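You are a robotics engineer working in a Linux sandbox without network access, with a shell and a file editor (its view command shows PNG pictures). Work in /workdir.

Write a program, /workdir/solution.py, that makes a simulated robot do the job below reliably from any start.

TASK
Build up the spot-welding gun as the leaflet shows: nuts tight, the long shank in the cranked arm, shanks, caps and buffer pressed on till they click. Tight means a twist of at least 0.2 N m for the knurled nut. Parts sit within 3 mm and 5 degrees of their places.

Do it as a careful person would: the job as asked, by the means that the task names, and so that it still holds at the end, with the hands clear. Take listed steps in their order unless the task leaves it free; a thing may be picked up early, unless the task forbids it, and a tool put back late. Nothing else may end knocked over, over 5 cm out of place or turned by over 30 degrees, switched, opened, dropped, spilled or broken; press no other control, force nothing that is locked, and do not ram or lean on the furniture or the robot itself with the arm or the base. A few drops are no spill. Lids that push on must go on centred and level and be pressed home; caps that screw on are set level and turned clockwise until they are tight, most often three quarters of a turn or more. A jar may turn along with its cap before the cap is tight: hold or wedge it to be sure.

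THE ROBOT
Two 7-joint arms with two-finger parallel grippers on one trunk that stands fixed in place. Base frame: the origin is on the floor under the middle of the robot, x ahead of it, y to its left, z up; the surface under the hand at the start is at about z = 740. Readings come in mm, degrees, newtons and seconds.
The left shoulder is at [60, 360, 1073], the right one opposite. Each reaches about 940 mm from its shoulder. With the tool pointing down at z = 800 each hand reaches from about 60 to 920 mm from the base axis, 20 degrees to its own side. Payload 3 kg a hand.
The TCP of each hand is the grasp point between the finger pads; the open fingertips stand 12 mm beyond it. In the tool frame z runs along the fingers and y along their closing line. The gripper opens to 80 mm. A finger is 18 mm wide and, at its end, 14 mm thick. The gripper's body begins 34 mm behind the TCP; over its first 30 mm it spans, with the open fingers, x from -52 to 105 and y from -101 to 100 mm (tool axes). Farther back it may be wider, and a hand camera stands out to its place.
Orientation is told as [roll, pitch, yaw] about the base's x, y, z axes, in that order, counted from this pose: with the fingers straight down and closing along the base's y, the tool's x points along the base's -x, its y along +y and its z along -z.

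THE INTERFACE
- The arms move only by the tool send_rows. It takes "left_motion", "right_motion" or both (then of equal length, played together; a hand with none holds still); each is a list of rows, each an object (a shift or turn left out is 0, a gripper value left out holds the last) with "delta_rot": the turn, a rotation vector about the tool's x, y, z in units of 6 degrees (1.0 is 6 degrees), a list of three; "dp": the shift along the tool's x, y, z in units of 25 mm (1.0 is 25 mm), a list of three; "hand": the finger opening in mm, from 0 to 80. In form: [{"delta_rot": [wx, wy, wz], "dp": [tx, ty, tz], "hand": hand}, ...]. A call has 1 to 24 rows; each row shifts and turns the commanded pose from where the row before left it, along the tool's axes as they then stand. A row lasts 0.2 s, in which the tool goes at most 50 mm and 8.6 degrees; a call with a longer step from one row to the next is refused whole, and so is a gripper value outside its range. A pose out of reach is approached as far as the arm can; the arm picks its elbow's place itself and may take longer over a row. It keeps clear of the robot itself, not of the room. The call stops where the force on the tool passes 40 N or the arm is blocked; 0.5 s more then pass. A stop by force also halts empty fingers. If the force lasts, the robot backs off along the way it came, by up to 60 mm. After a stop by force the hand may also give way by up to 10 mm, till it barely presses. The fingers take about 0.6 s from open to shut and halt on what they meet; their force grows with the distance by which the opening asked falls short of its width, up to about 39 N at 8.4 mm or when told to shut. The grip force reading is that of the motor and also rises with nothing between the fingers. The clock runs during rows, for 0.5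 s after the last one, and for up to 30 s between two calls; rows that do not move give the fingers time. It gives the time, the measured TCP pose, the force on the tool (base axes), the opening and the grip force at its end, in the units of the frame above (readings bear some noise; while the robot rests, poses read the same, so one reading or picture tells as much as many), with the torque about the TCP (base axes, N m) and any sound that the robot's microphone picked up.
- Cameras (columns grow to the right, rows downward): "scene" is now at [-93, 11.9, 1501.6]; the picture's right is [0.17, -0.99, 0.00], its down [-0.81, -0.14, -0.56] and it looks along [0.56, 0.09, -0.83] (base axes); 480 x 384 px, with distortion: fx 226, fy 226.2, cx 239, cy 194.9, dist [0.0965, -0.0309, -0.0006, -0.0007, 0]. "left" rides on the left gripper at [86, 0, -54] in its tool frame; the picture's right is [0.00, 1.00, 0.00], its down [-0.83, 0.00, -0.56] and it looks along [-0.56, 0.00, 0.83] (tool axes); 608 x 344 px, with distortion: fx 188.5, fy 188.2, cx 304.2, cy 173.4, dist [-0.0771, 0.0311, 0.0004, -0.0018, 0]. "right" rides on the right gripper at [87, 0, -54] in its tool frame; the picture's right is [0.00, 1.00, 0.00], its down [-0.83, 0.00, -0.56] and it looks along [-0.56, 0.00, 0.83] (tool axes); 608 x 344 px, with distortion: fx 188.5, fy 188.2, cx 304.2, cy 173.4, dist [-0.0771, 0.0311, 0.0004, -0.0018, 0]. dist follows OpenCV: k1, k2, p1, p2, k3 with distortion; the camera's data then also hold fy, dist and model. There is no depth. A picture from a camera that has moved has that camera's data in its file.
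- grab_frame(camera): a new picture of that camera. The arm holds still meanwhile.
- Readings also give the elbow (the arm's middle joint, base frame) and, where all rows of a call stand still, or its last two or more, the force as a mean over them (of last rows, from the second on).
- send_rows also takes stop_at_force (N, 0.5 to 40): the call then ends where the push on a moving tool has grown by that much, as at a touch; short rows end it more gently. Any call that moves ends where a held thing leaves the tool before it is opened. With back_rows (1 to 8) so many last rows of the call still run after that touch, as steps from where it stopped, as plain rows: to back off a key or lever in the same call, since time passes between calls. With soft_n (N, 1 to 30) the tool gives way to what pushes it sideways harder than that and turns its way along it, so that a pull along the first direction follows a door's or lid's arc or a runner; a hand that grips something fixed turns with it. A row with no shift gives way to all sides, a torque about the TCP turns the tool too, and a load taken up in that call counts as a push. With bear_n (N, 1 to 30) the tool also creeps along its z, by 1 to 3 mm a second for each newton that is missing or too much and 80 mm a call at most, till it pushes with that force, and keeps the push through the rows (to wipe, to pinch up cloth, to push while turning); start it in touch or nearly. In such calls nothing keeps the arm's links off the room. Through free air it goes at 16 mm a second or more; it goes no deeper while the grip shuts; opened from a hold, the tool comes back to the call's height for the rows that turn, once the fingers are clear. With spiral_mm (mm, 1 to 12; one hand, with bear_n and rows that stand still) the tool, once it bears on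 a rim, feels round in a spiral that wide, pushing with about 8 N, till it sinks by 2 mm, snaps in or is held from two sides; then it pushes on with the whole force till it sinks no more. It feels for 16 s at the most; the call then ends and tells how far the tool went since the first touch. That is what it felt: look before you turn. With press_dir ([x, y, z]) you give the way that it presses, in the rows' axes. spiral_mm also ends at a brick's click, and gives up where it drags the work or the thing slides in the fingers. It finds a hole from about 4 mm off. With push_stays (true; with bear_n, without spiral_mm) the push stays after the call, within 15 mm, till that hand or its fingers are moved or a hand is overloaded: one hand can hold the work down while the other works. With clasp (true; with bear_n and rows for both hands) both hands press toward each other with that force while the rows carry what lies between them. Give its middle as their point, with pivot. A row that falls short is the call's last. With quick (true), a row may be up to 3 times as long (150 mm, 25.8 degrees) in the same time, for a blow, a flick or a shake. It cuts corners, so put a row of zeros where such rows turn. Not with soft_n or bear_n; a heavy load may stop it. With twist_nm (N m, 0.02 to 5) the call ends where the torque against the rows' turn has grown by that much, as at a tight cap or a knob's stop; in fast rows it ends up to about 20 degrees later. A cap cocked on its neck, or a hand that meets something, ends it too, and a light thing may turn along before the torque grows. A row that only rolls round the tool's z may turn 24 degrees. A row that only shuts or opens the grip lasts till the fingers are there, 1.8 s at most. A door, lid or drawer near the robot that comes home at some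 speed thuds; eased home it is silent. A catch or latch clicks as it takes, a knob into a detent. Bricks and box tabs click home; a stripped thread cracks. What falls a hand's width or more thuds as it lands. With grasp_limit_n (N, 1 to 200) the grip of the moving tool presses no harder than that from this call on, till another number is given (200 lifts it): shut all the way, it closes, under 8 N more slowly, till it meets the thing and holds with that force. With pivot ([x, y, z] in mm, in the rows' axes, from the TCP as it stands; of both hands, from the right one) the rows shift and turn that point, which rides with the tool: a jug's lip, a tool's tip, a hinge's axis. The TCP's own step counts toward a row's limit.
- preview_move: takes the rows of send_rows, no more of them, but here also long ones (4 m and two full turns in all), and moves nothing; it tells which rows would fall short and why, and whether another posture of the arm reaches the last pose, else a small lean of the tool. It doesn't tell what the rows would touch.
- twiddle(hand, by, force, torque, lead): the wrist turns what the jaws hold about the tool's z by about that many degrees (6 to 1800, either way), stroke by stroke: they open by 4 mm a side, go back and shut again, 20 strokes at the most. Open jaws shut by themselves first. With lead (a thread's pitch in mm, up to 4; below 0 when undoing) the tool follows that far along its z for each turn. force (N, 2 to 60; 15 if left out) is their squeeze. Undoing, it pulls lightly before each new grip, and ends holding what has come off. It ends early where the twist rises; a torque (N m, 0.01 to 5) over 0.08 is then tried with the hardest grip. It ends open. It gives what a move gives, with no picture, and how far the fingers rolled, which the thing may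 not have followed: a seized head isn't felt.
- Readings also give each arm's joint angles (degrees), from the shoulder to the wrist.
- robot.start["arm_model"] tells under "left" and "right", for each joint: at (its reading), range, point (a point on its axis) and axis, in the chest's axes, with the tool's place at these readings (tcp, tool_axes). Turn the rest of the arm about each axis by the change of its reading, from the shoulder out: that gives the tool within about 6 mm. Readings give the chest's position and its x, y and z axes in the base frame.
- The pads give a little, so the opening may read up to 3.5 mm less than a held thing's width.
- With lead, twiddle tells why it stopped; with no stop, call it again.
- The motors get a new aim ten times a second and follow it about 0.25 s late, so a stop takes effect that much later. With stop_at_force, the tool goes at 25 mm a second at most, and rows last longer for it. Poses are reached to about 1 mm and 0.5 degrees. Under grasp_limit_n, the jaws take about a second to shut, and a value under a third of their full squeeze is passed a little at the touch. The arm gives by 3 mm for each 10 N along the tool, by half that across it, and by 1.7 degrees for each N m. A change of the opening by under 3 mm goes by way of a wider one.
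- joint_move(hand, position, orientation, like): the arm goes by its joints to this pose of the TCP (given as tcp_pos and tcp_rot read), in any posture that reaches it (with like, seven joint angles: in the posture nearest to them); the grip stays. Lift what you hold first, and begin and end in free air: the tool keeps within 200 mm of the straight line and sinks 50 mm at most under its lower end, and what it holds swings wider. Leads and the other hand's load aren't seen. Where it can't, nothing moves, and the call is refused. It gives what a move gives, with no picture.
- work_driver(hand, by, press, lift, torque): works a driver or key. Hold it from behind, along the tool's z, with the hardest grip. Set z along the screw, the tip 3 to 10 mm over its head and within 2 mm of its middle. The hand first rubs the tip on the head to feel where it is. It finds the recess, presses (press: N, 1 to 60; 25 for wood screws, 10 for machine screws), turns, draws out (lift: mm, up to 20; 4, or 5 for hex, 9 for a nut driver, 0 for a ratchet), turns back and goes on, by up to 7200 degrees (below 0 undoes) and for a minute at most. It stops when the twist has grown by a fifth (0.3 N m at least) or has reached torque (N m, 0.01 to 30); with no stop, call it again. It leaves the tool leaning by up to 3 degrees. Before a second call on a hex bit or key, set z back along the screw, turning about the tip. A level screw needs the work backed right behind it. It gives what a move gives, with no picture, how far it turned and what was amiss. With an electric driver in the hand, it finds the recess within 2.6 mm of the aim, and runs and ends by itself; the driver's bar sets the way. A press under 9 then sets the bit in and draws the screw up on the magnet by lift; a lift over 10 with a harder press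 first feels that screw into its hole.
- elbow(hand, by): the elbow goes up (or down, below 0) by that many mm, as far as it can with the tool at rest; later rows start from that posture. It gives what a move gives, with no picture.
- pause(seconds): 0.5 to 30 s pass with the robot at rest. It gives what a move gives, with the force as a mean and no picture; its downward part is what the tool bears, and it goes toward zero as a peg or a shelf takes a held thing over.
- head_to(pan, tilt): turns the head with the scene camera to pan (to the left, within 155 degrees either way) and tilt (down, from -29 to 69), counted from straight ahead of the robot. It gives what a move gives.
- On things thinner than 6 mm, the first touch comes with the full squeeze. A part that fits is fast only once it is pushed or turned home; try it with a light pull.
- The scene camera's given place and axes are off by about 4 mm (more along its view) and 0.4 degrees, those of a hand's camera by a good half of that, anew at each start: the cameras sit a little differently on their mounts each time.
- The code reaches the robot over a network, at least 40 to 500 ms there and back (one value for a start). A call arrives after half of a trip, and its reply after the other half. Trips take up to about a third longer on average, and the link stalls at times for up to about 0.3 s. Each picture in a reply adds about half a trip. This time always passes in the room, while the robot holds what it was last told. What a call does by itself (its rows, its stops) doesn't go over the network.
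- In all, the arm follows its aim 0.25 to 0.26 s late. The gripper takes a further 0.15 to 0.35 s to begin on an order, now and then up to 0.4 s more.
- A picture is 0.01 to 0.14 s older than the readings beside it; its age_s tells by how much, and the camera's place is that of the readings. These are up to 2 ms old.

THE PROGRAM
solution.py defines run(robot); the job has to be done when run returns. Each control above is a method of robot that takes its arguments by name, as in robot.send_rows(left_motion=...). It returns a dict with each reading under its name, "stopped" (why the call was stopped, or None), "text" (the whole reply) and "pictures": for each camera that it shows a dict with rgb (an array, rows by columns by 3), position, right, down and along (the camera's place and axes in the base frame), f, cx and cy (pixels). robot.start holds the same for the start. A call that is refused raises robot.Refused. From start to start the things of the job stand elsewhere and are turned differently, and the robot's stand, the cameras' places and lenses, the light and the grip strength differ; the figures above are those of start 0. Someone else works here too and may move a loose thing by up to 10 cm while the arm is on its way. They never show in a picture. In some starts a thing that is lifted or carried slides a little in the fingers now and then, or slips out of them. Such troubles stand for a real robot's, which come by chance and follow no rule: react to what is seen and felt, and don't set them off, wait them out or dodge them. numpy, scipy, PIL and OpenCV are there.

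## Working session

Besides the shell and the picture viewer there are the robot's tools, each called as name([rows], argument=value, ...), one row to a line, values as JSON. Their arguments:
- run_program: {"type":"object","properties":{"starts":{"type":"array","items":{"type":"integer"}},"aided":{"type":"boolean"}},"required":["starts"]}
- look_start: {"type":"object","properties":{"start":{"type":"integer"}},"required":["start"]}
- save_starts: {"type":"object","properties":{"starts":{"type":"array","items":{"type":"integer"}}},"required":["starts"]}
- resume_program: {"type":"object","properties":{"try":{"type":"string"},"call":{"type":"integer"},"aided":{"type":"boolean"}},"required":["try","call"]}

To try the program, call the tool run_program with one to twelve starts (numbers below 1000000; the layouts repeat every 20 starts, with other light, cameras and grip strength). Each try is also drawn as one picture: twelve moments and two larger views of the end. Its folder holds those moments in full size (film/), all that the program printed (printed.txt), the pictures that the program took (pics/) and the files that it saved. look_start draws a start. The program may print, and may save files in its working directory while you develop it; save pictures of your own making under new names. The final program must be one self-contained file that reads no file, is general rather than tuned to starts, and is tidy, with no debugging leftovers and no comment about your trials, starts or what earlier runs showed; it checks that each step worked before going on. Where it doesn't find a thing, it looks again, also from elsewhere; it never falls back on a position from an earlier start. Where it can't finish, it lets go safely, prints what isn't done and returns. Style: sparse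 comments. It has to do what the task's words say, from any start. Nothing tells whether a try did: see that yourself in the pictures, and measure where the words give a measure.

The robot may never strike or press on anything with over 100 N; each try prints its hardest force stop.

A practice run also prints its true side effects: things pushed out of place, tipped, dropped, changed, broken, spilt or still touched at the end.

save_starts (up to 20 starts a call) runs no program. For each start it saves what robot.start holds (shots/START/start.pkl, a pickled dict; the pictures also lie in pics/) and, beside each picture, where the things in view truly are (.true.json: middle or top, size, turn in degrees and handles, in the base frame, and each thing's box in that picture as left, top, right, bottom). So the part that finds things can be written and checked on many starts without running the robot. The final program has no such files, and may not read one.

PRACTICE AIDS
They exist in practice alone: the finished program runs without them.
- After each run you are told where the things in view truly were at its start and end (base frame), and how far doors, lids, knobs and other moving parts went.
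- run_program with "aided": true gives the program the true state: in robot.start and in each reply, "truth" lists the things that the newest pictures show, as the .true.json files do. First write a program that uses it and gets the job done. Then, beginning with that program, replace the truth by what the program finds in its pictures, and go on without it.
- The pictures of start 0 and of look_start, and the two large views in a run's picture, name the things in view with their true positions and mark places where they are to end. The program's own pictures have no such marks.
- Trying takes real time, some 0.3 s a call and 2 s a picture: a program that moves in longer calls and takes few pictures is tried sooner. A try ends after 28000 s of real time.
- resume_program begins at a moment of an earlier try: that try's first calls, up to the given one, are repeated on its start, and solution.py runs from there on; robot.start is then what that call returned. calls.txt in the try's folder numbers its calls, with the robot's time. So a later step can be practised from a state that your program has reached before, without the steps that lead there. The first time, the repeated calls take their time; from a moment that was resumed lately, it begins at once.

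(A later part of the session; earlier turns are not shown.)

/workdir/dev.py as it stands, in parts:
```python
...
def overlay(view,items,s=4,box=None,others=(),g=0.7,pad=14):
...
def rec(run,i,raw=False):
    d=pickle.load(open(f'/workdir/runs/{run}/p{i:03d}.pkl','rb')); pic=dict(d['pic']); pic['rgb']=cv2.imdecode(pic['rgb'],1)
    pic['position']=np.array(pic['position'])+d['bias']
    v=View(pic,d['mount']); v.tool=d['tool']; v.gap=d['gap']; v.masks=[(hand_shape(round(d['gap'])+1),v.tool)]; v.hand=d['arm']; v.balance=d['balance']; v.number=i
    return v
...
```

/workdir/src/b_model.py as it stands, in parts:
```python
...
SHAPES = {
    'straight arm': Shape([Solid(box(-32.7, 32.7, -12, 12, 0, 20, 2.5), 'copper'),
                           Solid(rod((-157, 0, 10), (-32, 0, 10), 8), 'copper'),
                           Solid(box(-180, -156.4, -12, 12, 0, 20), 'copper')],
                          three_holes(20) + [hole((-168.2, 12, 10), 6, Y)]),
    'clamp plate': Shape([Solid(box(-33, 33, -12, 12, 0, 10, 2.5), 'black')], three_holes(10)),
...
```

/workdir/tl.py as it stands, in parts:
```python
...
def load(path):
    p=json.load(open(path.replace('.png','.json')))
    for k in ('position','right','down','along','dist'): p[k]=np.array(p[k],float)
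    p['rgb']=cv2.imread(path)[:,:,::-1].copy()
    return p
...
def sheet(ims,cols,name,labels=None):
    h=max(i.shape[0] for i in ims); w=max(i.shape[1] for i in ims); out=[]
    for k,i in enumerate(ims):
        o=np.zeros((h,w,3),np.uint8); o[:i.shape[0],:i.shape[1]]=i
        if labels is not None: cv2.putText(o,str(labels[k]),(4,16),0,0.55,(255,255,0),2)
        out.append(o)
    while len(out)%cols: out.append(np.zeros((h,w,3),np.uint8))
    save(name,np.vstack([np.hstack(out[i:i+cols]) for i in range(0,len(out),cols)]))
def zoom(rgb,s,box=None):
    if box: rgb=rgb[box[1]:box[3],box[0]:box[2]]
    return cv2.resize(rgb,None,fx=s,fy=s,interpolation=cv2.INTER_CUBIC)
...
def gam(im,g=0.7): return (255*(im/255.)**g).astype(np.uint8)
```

```bash
cd /workdir && cat src/e_plan.py
```

```text
# ---------------------------------------------------------------- the bench and the ways to take hold of things

def at(x, y, z, yaw=0):
    return shift(x, y, z) @ turn(Z, yaw)


def across(angle):
    return turn(Z, angle)[:3, 0]


# Where a part is pinched: the point, the closing line (None on a round part), the width there,
# how far the fingertips may go past the point, and a cost for the less handy ones.
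HOLDS = {
    'straight arm': [((x, 0, 10), Y, 16, 7, abs(x + 63) / 6) for x in (-63, -53, -73, -85)],
    'clamp plate': [((x, 0, 5), Y, 24, 4, abs(x) / 12) for x in (0, -12, 12, -22, 22)] + [((0, 0, 5), X, 66, 4, 2)],
    'nut': [((0, 0, 10), None, 25.2, 6, 0), ((0, 0, 11.5), None, 25.2, 3, 2)],
    'buffer': [((0, 0, 11), None, 18, 7, 0), ((0, 0, 13), None, 18, 4, 1.5), ((0, 0, 5), None, 18, 4, 3)],
    'washer': [((0, 0, 2.4), None, 34, 8, 0)],
    'sleeve': [((0, 0, 21), None, 19.6, 8, 0), ((0, 0, 25), None, 19.6, 4, 1.5)],
    'cranked arm': [((*CRANK_STUD, 30), across(a), 7.6, 5, abs(a - 116) / 40) for a in (116, 86, 146, 56, 176, 26)]
    + [((*s * across(151)[:2], 10), across(61), 37.4 - s / 8, 7, 3 + abs(s - 63) / 6) for s in (63, 56, 48)],
    'large bush': [((0, 0, 22), None, 30, 4, 0), ((0, 0, 5), None, 17.4, 4, 2)],
    'small bush': [((0, 0, 12), None, 20, 4, 0), ((0, 0, 2), None, 11.4, 3, 3)],
    'pin': [((0, 0, 33), None, 18, 4, 0)],
    'side plate': [((x, 0, 5), Y, 32, 4, abs(x) / 12) for x in (0, -12, 12, -24, 24)],
    'shunt': [((-87, 10.3, 7), across(46), 14, 5.5, 0), ((-76, 3.7, 7), across(70), 14, 5.5, 0.5),
              ((-94, 20.7, 7), across(22), 14, 5.5, 0.5)],
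    'short shank': [((0, 0, 27), None, 16, 4, 0)],
    'long shank': [((0, 0, 33), None, 16, 4, 0)],
    'cap': [((0, 0, 11), None, 16, 4, 0)],
}
ROUND = {name for name, holds in HOLDS.items() if holds[0][1] is None}
# One that lies on its side can also be taken by its two ends.
for _name in ROUND - {'washer'}:
    _length = SHAPES[_name].points[:, 2].max()
    HOLDS[_name].append(((0, 0, _length / 2), Z, _length, 4, 3))
TWO_WAY = {'clamp plate', 'side plate'}
# These tip in the fingers unless the hand stands square over them.
HEAVY = {'straight arm', 'cranked arm', 'shunt'}
# The tilts at which a part can lie, the handiest first.
RESTS = {'nut': (0, 90, 180), 'buffer': (0, 90, 180), 'sleeve': (0, 90), 'large bush': (0, 73, 180), 'small bush': (0, 67, 180),
         'pin': (0, 79, 180), 'short shank': (90,), 'long shank': (90,), 'cap': (90, 0, 180), 'clamp plate': (0, 90)}
# How far over its seat a part may be let go.
DROPS = {'washer': (0, 8, 14), 'sleeve': (0, 6), 'large bush': (3,), 'small bush': (3,)}
PITCHES = (0, 10, -10, 18, -18, 25, -25, 32, -31, 39, -36, 45, 52)


class Part:
    def __init__(self, name, pose):
        self.name, self.shape, self.pose = name, SHAPES[name], pose
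        self.step = None
        self.just_found = self.strayed = False

    @property
    def centre(self):
        return apply(self.pose, self.shape.centre)

    @property
    def floor(self):
        return apply(self.pose, self.shape.points)[:, 2].min()

    @property
    def lying(self):
        return self.name in ROUND and abs(self.pose[2, 2]) < 0.8

    def overlaps(self, other):
        return any(b.shape.distance(apply(inv(b.pose) @ a.pose, [s.centre for s in a.shape.solids])).min() < 2
                   for a, b in ((self, other), (other, self)))


@functools.cache
def part_bulk(name):
    return Bulk([(s, np.eye(4)) for s in SHAPES[name].solids])


class Bench:
    def __init__(self, gun, tray, leaflet):
        self.gun, self.tray, self.leaflet = gun, tray, leaflet
        self.outline, self.parts, self.step = None, [], None
        self.empty_grabs = []

    def things(self, without=None):
        fixed = [(GUN, self.gun), (TRAY, self.tray), (LEAFLET, self.leaflet)]
        return fixed + [(p.shape, p.pose) for p in self.parts if p is not without]

    def loose(self, name=None):
        return [p for p in self.parts if p.step is None and name in (None, p.name)]

    def fitted(self, name):
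        return next(p for p in self.parts if p.step and p.name == name)

    def seat(self, step):
        T = (self.gun if step.host == 'gun' else self.fitted(step.host).pose) @ step.seat
        if step.name == 'shunt':
            terminal = apply(self.gun, (*STUDS['terminal'][:2], 55))
            T = at(*terminal, heading(apply(T, (*FAR_LUG, 0)) - terminal) - heading(FAR_LUG))
        return T

    def move_host(self, host, pose):
        host.pose = pose
        for part in self.parts:
            if part.step and part.step.host == host.name:
                part.pose = self.seat(part.step)

    def obstacles(self, near, reach, without=None, above=0):
        """The solids within reach of a point that stand higher than a level."""
        placed = [(s, T) for shape, T in self.things(without) for s in shape.solids
                  if norm(apply(T, s.centre) - near) < reach + s.radius and apply(T, s.points)[:, 2].max() > above]
        return Bulk(placed or [(LEAFLET.solids[0], self.leaflet)])

    def ground(self, part):
        """The level that the fingers have to stay above; the tray's pegs leave room under a part."""
        on_tray = TRAY.solids[0].distance(apply(inv(self.tray), (*part.centre[:2], BENCH_LEVEL + 4)))[0] < 0
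        return min(part.floor, BENCH_LEVEL + 8) if on_tray else part.floor

    def levels_under(self, point, without=None):
        """The heights of the surfaces that lie over and under the point."""
        levels = {BENCH_LEVEL}
        for shape, T in self.things(without):
            for solid in shape.solids if norm((apply(T, shape.centre) - point)[:2]) < shape.radius else []:
                top = apply(T, solid.points)[:, 2].max()
                if solid.distance(apply(inv(T), (*point[:2], top - 0.5)))[0] < 0:
                    levels.add(round(top, 1))
        return levels

    def headroom(self, part, things=None):
        """How well the part clears what overhangs it when it is lifted straight up."""
        floor, reach = part.floor, 50 + part.shape.radius
        over = [(s, T) for shape, T in things or self.things(part) for s in shape.solids
                if norm(apply(T, s.centre) - part.centre) < reach + s.radius and apply(T, s.points)[:, 2].min() > floor + 4]
        return min(Bulk(over).clearance(part_bulk(part.name), shift(0, 0, h) @ part.pose) for h in (8, 20, 32, 45)) if over else 25

    def admits(self, part):
        """Whether the part can lie so: it touches something, and is not sunk in a block of the gun. It may stand on a post."""
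        P = apply(inv(self.gun) @ part.pose, np.vstack([part.shape.P[::3], part.shape.centre]))
        sunk = -min(s.distance(P).min() for s in GUN.solids if s.paint != 'steel' or s.radius > 35)
        air = min(part.floor - BENCH_LEVEL, self.obstacles(part.centre, part.shape.radius).clearance(part_bulk(part.name), part.pose))
        return sunk < 4.5 and air < 3.5 and part.floor > BENCH_LEVEL - 2.5

    def margin(self, part, T):
        """How far inside the bench's edges the part would be."""
        return -self.outline.distance(apply(T, part.shape.points)).max()

    @contextlib.contextmanager
    def supposing(self, part, pose):
        before, part.pose = part.pose, pose
        yield
        part.pose = before


def spun_to(pose, direction):
    """The pose of a round part, turned about its own axis till its y lies toward the direction."""
    return pose @ turn(Z, heading(direction @ pose[:3, :3]) - 90)


def on_bench(shape, T, level=BENCH_LEVEL):
    return shift(0, 0, level - apply(T, shape.points)[:, 2].min()) @ T


def crowding(clearance, needed=1.0):
    return np.inf if clearance < needed else 4 * (max(0, 9 - clearance) / 8) ** 2


def effort(arm, T):
    strain = arm.strain(T)
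    return np.inf if strain > 1 else 2 * strain ** 2 + 2 * strain ** 6


def fingertip_drop(tool, width):
    """How far the lowest corner of the fingers lies below the middle of their ends."""
    return 9 * abs(tool[2, 0]) + (width / 2 + 18) * abs(tool[2, 1])


class Grip:
    """One way to take a part: the tool's pose, the opening on the way in, and the part's pose in the tool."""

    def __init__(self, arm, part, pose, hold, tool, ground):
        self.arm, self.part, self.pose, self.hold, self.tool, self.ground = arm, part, pose, hold, tool, ground
        point, _, self.width, past, cost = hold
        self.cost, self.opening, self.quality = np.inf, None, None
        aside, _, ahead = (apply(pose, point) - tool[:3, 3]) @ tool[:3, :3]
        pitch, roll = np.degrees(np.arcsin(tool[2, :2]))
        lowest = tool[2, 3] + 12 * tool[2, 2] - fingertip_drop(tool, self.width)
        if abs(aside) < 5 and (2 if part.lying else -1) < 12 - ahead < past + 0.01 and lowest > ground + 0.69 and abs(roll) < 35:
            skew = min(angle_between(tool[:3, 2], -pose[:3, 2]) / 3, 4) if part.name in HEAVY else 0
            self.cost = (cost + skew + (pitch / 28) ** 2 + 0.3 * (pitch < -1) + abs(roll) / 8 + (aside / 4) ** 2
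                         + (past - 12 + ahead) / 4 + effort(arm, tool))
            if self.cost < np.inf:
                self.cost += arm.awkwardness(tool)

    def held(self):
        return inv(self.tool) @ (self.pose if self.hold[1] is not None else spun_to(self.pose, self.tool[:3, 1]))

    @property
    def key(self):
        return self.arm.name, (self.held * (20, 20, 20, 0.5)).round().astype(int).tobytes()

    def varied(self, v):
        point = apply(self.pose, self.hold[0])
        tool = turned_about(self.tool, point, self.tool[:3, 1], 4 * v[0]) @ shift(2 * v[1], 0, v[2])
        if self.hold[1] is None:
            tool = turned_about(tool, point, self.pose[:3, 2], 4 * v[3])
        return Grip(self.arm, self.part, self.pose, self.hold, tool, self.ground)


def grip_poses(part, pose, point, closing):
    """The tool's poses with its fingers on either side of the point."""
    if closing is None:
        level = spun_to(pose, np.cross(Z, pose[:3, 2] + 1e-3 * X))
        spins = [half + s for half in (0, 180) for s in (0, 6, -6, 11, -11, 17, -17)] if part.lying else range(0, 360, 15)
        lines = [level[:3, :3] @ across(90 + spin) for spin in spins]
    else:
        lines = [side * pose[:3, :3] @ closing for side in (1, -1)]
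    return [tool_pose(point, heading(line) - 90, pitch, np.degrees(np.arcsin(line[2])))
            for line in lines if abs(line[2]) < 0.57 for pitch in PITCHES]


def grips(bench, arms, part):
    return grips_in_reach(bench, arms, part) if bench.headroom(part) > -2.5 else []


def grips_in_reach(bench, arms, part):
    """The handiest come first."""
    poses, ground, found = [part.pose], bench.ground(part), []
    if part.name == 'sleeve' and part.lying:
        poses.append(turned_about(part.pose, part.centre, Z, 180))
    for pose, hold in itertools.product(poses, HOLDS[part.name]):
        point, closing, width, past, _ = hold
        for tool in grip_poses(part, pose, apply(pose, point), closing):
            depth = min(past, (tool[2, 3] - ground - 0.7 - fingertip_drop(tool, width)) / -tool[2, 2])
            found += [Grip(arm, part, pose, hold, tool @ shift(0, 0, depth - 12), ground) for arm in arms]
    return sorted((g for g in found if g.cost < np.inf), key=lambda g: g.cost)


def hand_room(around, tool, gap, needed=1):
    """The hand's clearance at the pose and on its way down to it."""
    room = 25
    for height in (0, 12, 26, 45):
        if room >= needed:
            room = min(room, around.clearance(hand_bulk(round(gap)), shift(0, 0, height) @ tool))
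    return room


def room_cost(around, floor, tool, width, slack):
    """The cost of the hand's nearness to other things, and the widest safe opening."""
    best = np.inf, width + slack[-1]
    if hand_bulk(None).lowest(tool) > floor + 3:
        for extra in slack:
            cost = crowding(hand_room(around, tool, width + extra)) + (slack[0] - extra) / 6
            best = min(best, (cost, width + extra))
            if cost < 0.5:
                break
    return best


def fouls_part(grip):
    hand = hand_bulk(round(grip.width + 2) if grip.part.name in ROUND else None)
    return hand.clearance(part_bulk(grip.part.name), grip.held) < 0.3


def grip_room(around, grip):
    if fouls_part(grip):
        return np.inf
    cost, grip.opening = room_cost(around, grip.ground, grip.tool, grip.width, (14, 9, 5))
    return cost


def surroundings(bench, part):
    return bench.obstacles(part.centre, 260, part, bench.ground(part) + 1)


def with_eased(bench, part, options):
    """The grips, and with them the most promising ones shifted and leaned into what room there is."""
    around, starts = surroundings(bench, part), []

    def tightness(grip):
        if grip.cost == np.inf or hand_bulk(None).lowest(grip.tool) < grip.ground + 3 or fouls_part(grip):
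            return np.inf
        return grip.cost + 2 * crowding(hand_room(around, grip.tool, grip.width + 6, -4), -np.inf)

    for _, grip in cheapest((tightness(g), g) for g in options):
        if len(starts) < 10 and all(g.arm is not grip.arm or apart(g.tool, grip.tool) > 35 for g in starts):
            starts.append(grip)
    return sorted(options + [climb(tightness, g, Grip.varied, 120)[1] for g in starts], key=lambda g: g.cost)


def free_grips(bench, part, options):
    """The grips that have room, with their costs."""
    around = surroundings(bench, part)
    for grip in options:
        cost = grip.cost + grip_room(around, grip)
        if cost < np.inf:
            yield cost, grip


def best_way_in(grip, held, target, around):
    """The cost of bringing the held part to its place, the part's pose there, and how far over it to let go."""
    name, options, best = grip.part.name, [], (np.inf, None, 0)
    for spin in range(0, 360, 15) if name in ROUND else (0, 180) if name in TWO_WAY else (0,):
        tool = target @ turn(Z, spin) @ inv(held)
        lean = angle_between(tool[:3, 2], -Z)
        if lean < 70 and abs(tool[2, 1]) < 0.55:
            options.append((effort(grip.arm, tool) + (lean / 40) ** 2 + 6 * abs(tool[2, 1]) + grip.arm.awkwardness(tool), tool))
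    for (cost, tool), drop in itertools.product(cheapest(options), DROPS.get(name, (0,))):
        if cost + drop / 8 < best[0]:
            cost += drop / 8 + room_cost(around, BENCH_LEVEL, shift(0, 0, drop + 2) @ tool, grip.width, (7,))[0] / 2
            if cost < best[0]:
                best = cost, tool @ held, drop
    return best


def plan_direct(bench, part, options, target, bound=np.inf):
    """The cost of the best grip that both lifts the part and brings it to the target, and that grip."""
    here, there = surroundings(bench, part), bench.obstacles(target[:3, 3], 330, part)
    ways, best = {}, (bound, None)
    for grip in options:
        if grip.cost >= best[0]:
            break
        if grip.key not in ways:
            ways[grip.key] = best_way_in(grip, grip.held, target, there)[0]
        if grip.cost + ways[grip.key] < best[0]:
            best = least(best, (grip.cost + ways[grip.key] + grip_room(here, grip), grip))
    return best if best[1] else (np.inf, None)


LEANS = np.array([tool_pose((0, 0, 0), 0, pitch, roll) for pitch in range(-60, 61, 2) for roll in range(-24, 25, 6)])


def set_downs(name, width, held):
    """How the held part can be set on the bench: the cost, its pose when let go, and the pose it comes to rest in."""
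    shape, poses, options = SHAPES[name], LEANS @ held, []
    up = poses[:, 2, :3]
    rests = [(0, 0), (0, 180)] if name in TWO_WAY | {'washer', 'sleeve'} else [(0, RESTS.get(name, (0,))[0])]
    for rank, rest in rests + list(enumerate(RESTS.get(name, ())))[1:]:
        leeway = 2 if (name, rest) == ('pin', 0) else 18 if name in ROUND - {'washer'} and not rest % 180 else 32
        side = unit(up * (1, 1, 0) if name in ROUND else up * Y)
        wanted = np.sin(np.radians(rest)) * side + np.cos(np.radians(rest)) * Z
        off = np.degrees(np.arccos(np.clip((up * wanted).sum(1), -1, 1)))
        costs = 9 * rank + (off / 12) ** 2 + 2 * (1 + LEANS[:, 2, 2]) + 3 * abs(LEANS[:, 2, 1])
        for k in sorted(np.flatnonzero(off <= leeway), key=costs.__getitem__):
            if options and costs[k] > options[0][0]:
                break
            T = on_bench(shape, shift(-apply(poses[k], shape.centre)) @ poses[k])
            body, fingers = (hand_bulk(gap).lowest(T @ inv(held)) - BENCH_LEVEL for gap in (None, round(width + 8)))
            lift = 0 if body > 3.5 and fingers > 0.3 else max(6 - body, 3 - fingers)
            # A small part that is to fall on its side anyway may be let go from a little higher.
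            if lift <= (14 if name in ROUND and rest % 180 else 0):
                fallen = turned_about(T, apply(T, shape.centre), unit(np.cross(T[:3, :3] @ wanted[k], Z)), off[k])
                cost = costs[k] + crowding(body + lift) / 2 + lift / 2
                options = cheapest(options + [(cost, shift(0, 0, lift) @ T, on_bench(shape, fallen))], 1)
    return options


def free_spots(bench, arms, part, near):
    P = level_grid(200, 900, -600, 800, BENCH_LEVEL + 4, 25).reshape(-1, 3)
    room = np.min([shape.distance(apply(inv(T), P)) for shape, T in bench.things(part) + [(GUN_SPACE, bench.gun)]]
                  + [-bench.outline.distance(P)], 0)
    need = min(part.shape.radius, 50) + 22
    options = [(sum(min(effort(arm, tool_pose(p)), 4) for arm in arms) + norm(p - near) / 250 + 4 * need / r, p)
               for p, r in zip(P, room) if r > need]
    spots = []
    for _, p in cheapest(options):
        if all(norm(p - q) > 45 for q in spots):
            spots.append(p)
    return [p * (1, 1, 0) for p in spots]


def best_set_down(bench, arms, grip, held, target, onward):
    """A free spot for the held part: the cost, its pose when let go and at rest. onward() rates the pose at rest."""
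    part, options = grip.part, []
    around = bench.obstacles(target[:3, 3], 2000, part)
    for cost, T, rest in set_downs(part.name, grip.width, held):
        for rank, spot in enumerate(free_spots(bench, arms, part, target[:3, 3])):
            placings = [at(*spot, yaw) for yaw in range(0, 360, 30)]
            placings = cheapest((effort(grip.arm, S @ T @ inv(held)) + grip.arm.awkwardness(S @ T @ inv(held)), S) for S in placings)
            roomy = [(c, S) for c, S in placings if bench.margin(part, S @ T) > 18 and around.clearance(part_bulk(part.name), S @ T) > 15
                     and around.clearance(hand_bulk(round(grip.width + 14)), S @ T @ inv(held)) > 8]
            for c, S in roomy[:1] if part.name in ROUND and rest[2, 2] > 0.9 else roomy[::3]:
                with bench.supposing(part, S @ rest):
                    options.append((cost + c + rank / 10 + onward(), S @ T, S @ rest))
            if len(cheapest(options)) >= 4 or len(options) > 24:
                break
    return least((np.inf, None, None), *options)


def anywhere(bench, arms, grip):
    """A pose for the held part on a free spot, with the hand upright."""
    tools = [tool_pose(spot, yaw) for spot in free_spots(bench, arms, grip.part, grip.arm.pose[:3, 3])[:5] for yaw in range(0, 360, 30)]
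    around = bench.obstacles(tools[0][:3, 3], 2000, grip.part)
    poses = [on_bench(grip.part.shape, tool @ grip.held) for tool in tools]
    return min(poses, key=lambda T: effort(grip.arm, T @ inv(grip.held)) + max(0, 12 - bench.margin(grip.part, T))
               + max(0, 12 - around.clearance(part_bulk(grip.part.name), T))
               + max(0, 8 - around.clearance(hand_bulk(round(grip.width + 14)), T @ inv(grip.held))))


def grip_cost(bench, arms, part):
    return min([cost for cost, _ in itertools.islice(free_grips(bench, part, grips(bench, arms, part)), 6)] + [np.inf])


def onward_cost(bench, arms, part, target):
    """What it takes to go on from where the part lies; a round one may have to be turned over first."""
    cost = plan_direct(bench, part, grips(bench, arms, part), target, 20)[0]
    return min(cost, 14 + grip_cost(bench, arms, part)) if part.name in ROUND and part.pose[2, 2] < 0.8 else cost


def plan_relay(bench, arms, part, options, target):
    """The cost of the best grip for setting the part down the right way up and in easier reach, and that grip."""
    seen, plans = {}, []
    for cost, grip in free_grips(bench, part, options):
        if grip.key not in seen:
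            seen[grip.key] = set_downs(part.name, grip.width, grip.held)
        plans += [(cost + way[0], cost, grip) for way in seen[grip.key]]
    for _, cost, grip in cheapest(plans, 3):
        cost += best_set_down(bench, arms, grip, grip.held, target, lambda: onward_cost(bench, arms, part, target))[0]
        if cost < np.inf:
            return cost, grip
    return np.inf, None


def presses_on(part):
    """The costs and poses of a shut hand that presses on top of the part."""
    P = apply(part.pose, part.shape.points)
    top = P[P[:, 2] > P[:, 2].max() - 0.5].mean(0)
    points = [top] if part.name in ROUND else [apply(part.pose, hold[0]) for hold in HOLDS[part.name][-5:]]
    for (rank, point), yaw, pitch in itertools.product(enumerate(points), range(0, 360, 15), (0, 12, -12, 22, -22, 32)):
        tool = tool_pose((*point[:2], top[2] + 6), yaw, pitch) @ shift(0, 0, -12)
        for _ in range(3):
            tool = shift(0, 0, -hand_bulk(0).clearance(part_bulk(part.name), inv(tool) @ part.pose)) @ tool
        yield (pitch / 20) ** 2 + rank / 2, tool


def pushes_on(part, way):
    """The costs and poses of a shut hand that stands behind a small part to push it that way."""
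    P = apply(part.pose, part.shape.points) - part.centre
    for yaw, pitch, height in itertools.product(range(0, 360, 15), (0, 15, -15), (-0.6, 0, 0.5) if part.name in ROUND else ()):
        tool = tool_pose(part.centre + height * P[:, 2].max() * Z, way + yaw, pitch) @ shift(0, 0, -12)
        fingers = np.array([(x, y, z) for x in (-9, 9) for y in (-15, 15) for z in (4, 12)]) @ tool[:3, :3].T + 12 * -tool[:3, 2]
        back = (fingers @ across(way)).max() - (P @ across(way)).min() + 2.5
        if tool[2, 3] + 12 * tool[2, 2] - fingertip_drop(tool, 0) > part.floor + 1.5:
            yield 2 + (wrap(yaw, 90) / 25) ** 2 + (pitch / 20) ** 2 + 3 * max(height, 0), shift(-back * across(way)) @ tool


def slides(bench, part, way, around):
    """How far the part can slide that way, and the shift to where it comes to rest, which may be on a lower level."""
    bulk, drop = part_bulk(part.name), 0
    start = min(around(0).clearance(bulk, part.pose), 0.5)
    for length in range(5, 181, 5):
        move = shift(length * across(way) - drop * Z)
        if around(drop).clearance(bulk, move @ part.pose) < start - 1.2 or bench.margin(part, move @ part.pose) < 15:
            return
        if length in (15, 30, 45, 60, 90, 120, 150, 180):
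            under = [level for level in bench.levels_under(apply(move, part.centre), part) if level < part.floor + 3]
            fall = round(max(part.floor - max(under + [BENCH_LEVEL]), 0))
            if fall < 3 or around(fall).clearance(bulk, shift(length * across(way) - fall * Z) @ part.pose) > 0:
                yield length, fall * (fall >= 3)
                if fall >= 3 and part.name in ROUND:
                    return


def plan_drag(bench, arms, part):
    """For a part that lies too tight for the fingers: the cost, arm, tool pose and shift to slide it out by a fingertip,
    and whether that presses on its top."""
    around = functools.cache(lambda fall: bench.obstacles(part.centre, 420, part, part.floor - fall + 1))
    samples = []
    for grip in grips_in_reach(bench, arms, part):
        if len(samples) < 40 and all(apart(grip.tool, other.tool) > 35 for other in samples) and not fouls_part(grip):
            samples.append(grip)

    def tightness(move, fall):
        best = 22 - min(around(fall).clearance(part_bulk(part.name), move @ part.pose), 25) / 3
        for grip in samples:
            cost = grip.cost + min(min(effort(arm, move @ grip.tool) for arm in arms), 30) - effort(grip.arm, grip.tool)
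            if cost < best:
                best = min(best, cost + 1.5 * crowding(hand_room(around(fall), move @ grip.tool, grip.width + 9, -4), -np.inf))
        return best

    def usable(options):
        options = [(cost + effort(arm, tool) + arm.awkwardness(tool), arm, tool) for cost, tool in options for arm in arms]
        return cheapest((cost + room_cost(around(0), part.floor, tool, 0, (2,))[0] / 2, arm, tool) for cost, arm, tool in cheapest(options))

    on_top, now, ends = usable(presses_on(part)), tightness(np.eye(4), 0), []
    for way in heading(part.pose[:3, 2]) * part.lying + np.arange(0, 360, 22.5):
        for length, fall in slides(bench, part, way, around):
            cost = tightness(shift(length * across(way) - fall * Z), fall)
            if cost < now - 0.5:
                ends.append((cost + length / 50 + fall / 10, way, length))
    behind, best = functools.cache(lambda way: usable(pushes_on(part, way))), (np.inf,)
    for cost, way, length in cheapest(ends):
        if cost >= best[0]:
            break
        rolling = 8 * part.lying * abs(across(way + 90) @ part.pose[:3, 2]) + 2 * part.lying
        options = [(c + rolling, arm, tool, True) for c, arm, tool in on_top] + [(*o, False) for o in behind(way)]
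        for extra, arm, tool, pressing in cheapest(options):
            if cost + extra >= best[0]:
                break
            path = [shift(s * across(way)) @ tool for s in np.arange(length + 3, 0, -7)]
            if arm.strain(path[0]) < 1 and all(around(0).clearance(hand_bulk(2), T) > 1.2 for T in path):
                best = cost + extra, arm, tool, (length + 2.5 * (not pressing)) * across(way), pressing
    return best
```

```bash
cd /workdir && cat > s1.py <<'E'
from dev import *
ims=[];lab=[]
for run,ids in (('017_start49',(92,93,94,95)),('017_start48',(112,113,114,115)),('017_start50',(106,107,108,109)),('017_start42',(107,108,109,110))):
    I=pickle.load(open(f'/workdir/runs/{run}/items.pkl','rb'))
    for i in ids:
        v=rec(run,i); it=[x for x in I.get(i,[]) if x[0]=='shunt'][-1:]
        bx=np.array([124,40,484,320])
        if it: v.T=it[-1][2]; ims.append(overlay(v,[(SHAPES[n],T) for n,T,_ in it],1.4,bx))
        else: ims.append(gam(zoom(np.clip(v.img,0,255).astype(np.uint8),1.4,list(bx)),.7))
        lab.append(f'{run[-2:]}:{i}')
sheet(ims,4,'v/a.png',lab)
E
PYTHONPATH=.:$PYTHONPATH OMP_NUM_THREADS=1 python s1.py; cat tl.py | head -40
```

```text
import json,cv2,numpy as np,glob,pickle
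def load(path):
    p=json.load(open(path.replace('.png','.json')))
    for k in ('position','right','down','along','dist'): p[k]=np.array(p[k],float)
    p['rgb']=cv2.imread(path)[:,:,::-1].copy()
    return p
def Rc(p):
    R=np.array([p['right'],p['down'],p['along']]); u,_,v=np.linalg.svd(R); return u@v
def K(p): return np.array([[p['f'],0,p['cx']],[0,p['fy'],p['cy']],[0,0,1.]])
def ray(p,uv):
    uv=np.array(uv,float).reshape(-1,1,2)
    n=cv2.undistortPointsIter(uv,K(p),p['dist'],None,None,(3,50,1e-9)).reshape(-1,2)
    d=np.c_[n,np.ones(len(n))]@Rc(p)
    return d/np.linalg.norm(d,axis=1)[:,None]
def onz(p,uv,z):
    d=ray(p,uv); return p['position']+d*((z-p['position'][2])/d[:,2])[:,None]
def proj(p,X):
    X=np.asarray(X,float); c=(X-p['position'])@Rc(p).T
    x=c[...,0]/c[...,2]; y=c[...,1]/c[...,2]; k1,k2,p1,p2,k3=p['dist']
    r2=x*x+y*y; g=1+r2*(k1+r2*(k2+r2*k3))
    return np.stack([p['f']*(x*g+2*p1*x*y+p2*(r2+2*x*x))+p['cx'],p['fy']*(y*g+p1*(r2+2*y*y)+2*p2*x*y)+p['cy']],-1)
def tri(obs):
    A=np.zeros((3,3));b=np.zeros(3)
    for p,uv in obs:
        d=ray(p,uv)[0];M=np.eye(3)-np.outer(d,d);A+=M;b+=M@p['position']
    X=np.linalg.solve(A,b)
    return X,[float(np.linalg.norm(proj(p,X)-uv)) for p,uv in obs]
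def plane_view(p,o,ex,ey,w,h,s):
    "o: point at top-left, ex right, ey down, size in mm, s px/mm"
    u,v=np.meshgrid(np.arange(int(w*s))/s,np.arange(int(h*s))/s)
    X=np.array(o)+u[...,None]*np.array(ex)+v[...,None]*np.array(ey)
    m=proj(p,X).astype(np.float32)
    m[((X-p['position'])@p['along'])<5]=-10
    return cv2.remap(p['rgb'],m[...,0],m[...,1],cv2.INTER_CUBIC)
def save(name,rgb): cv2.imwrite(name,np.ascontiguousarray(rgb[:,:,::-1]))
def pk(run,i): return pickle.load(open(f'runs/{run}/p{i:03d}.pkl','rb'))
def sheet(ims,cols,name,labels=None):
    h=max(i.shape[0] for i in ims); w=max(i.shape[1] for i in ims); out=[]
    for k,i in enumerate(ims):
        o=np.zeros((h,w,3),np.uint8); o[:i.shape[0],:i.shape[1]]=i
```

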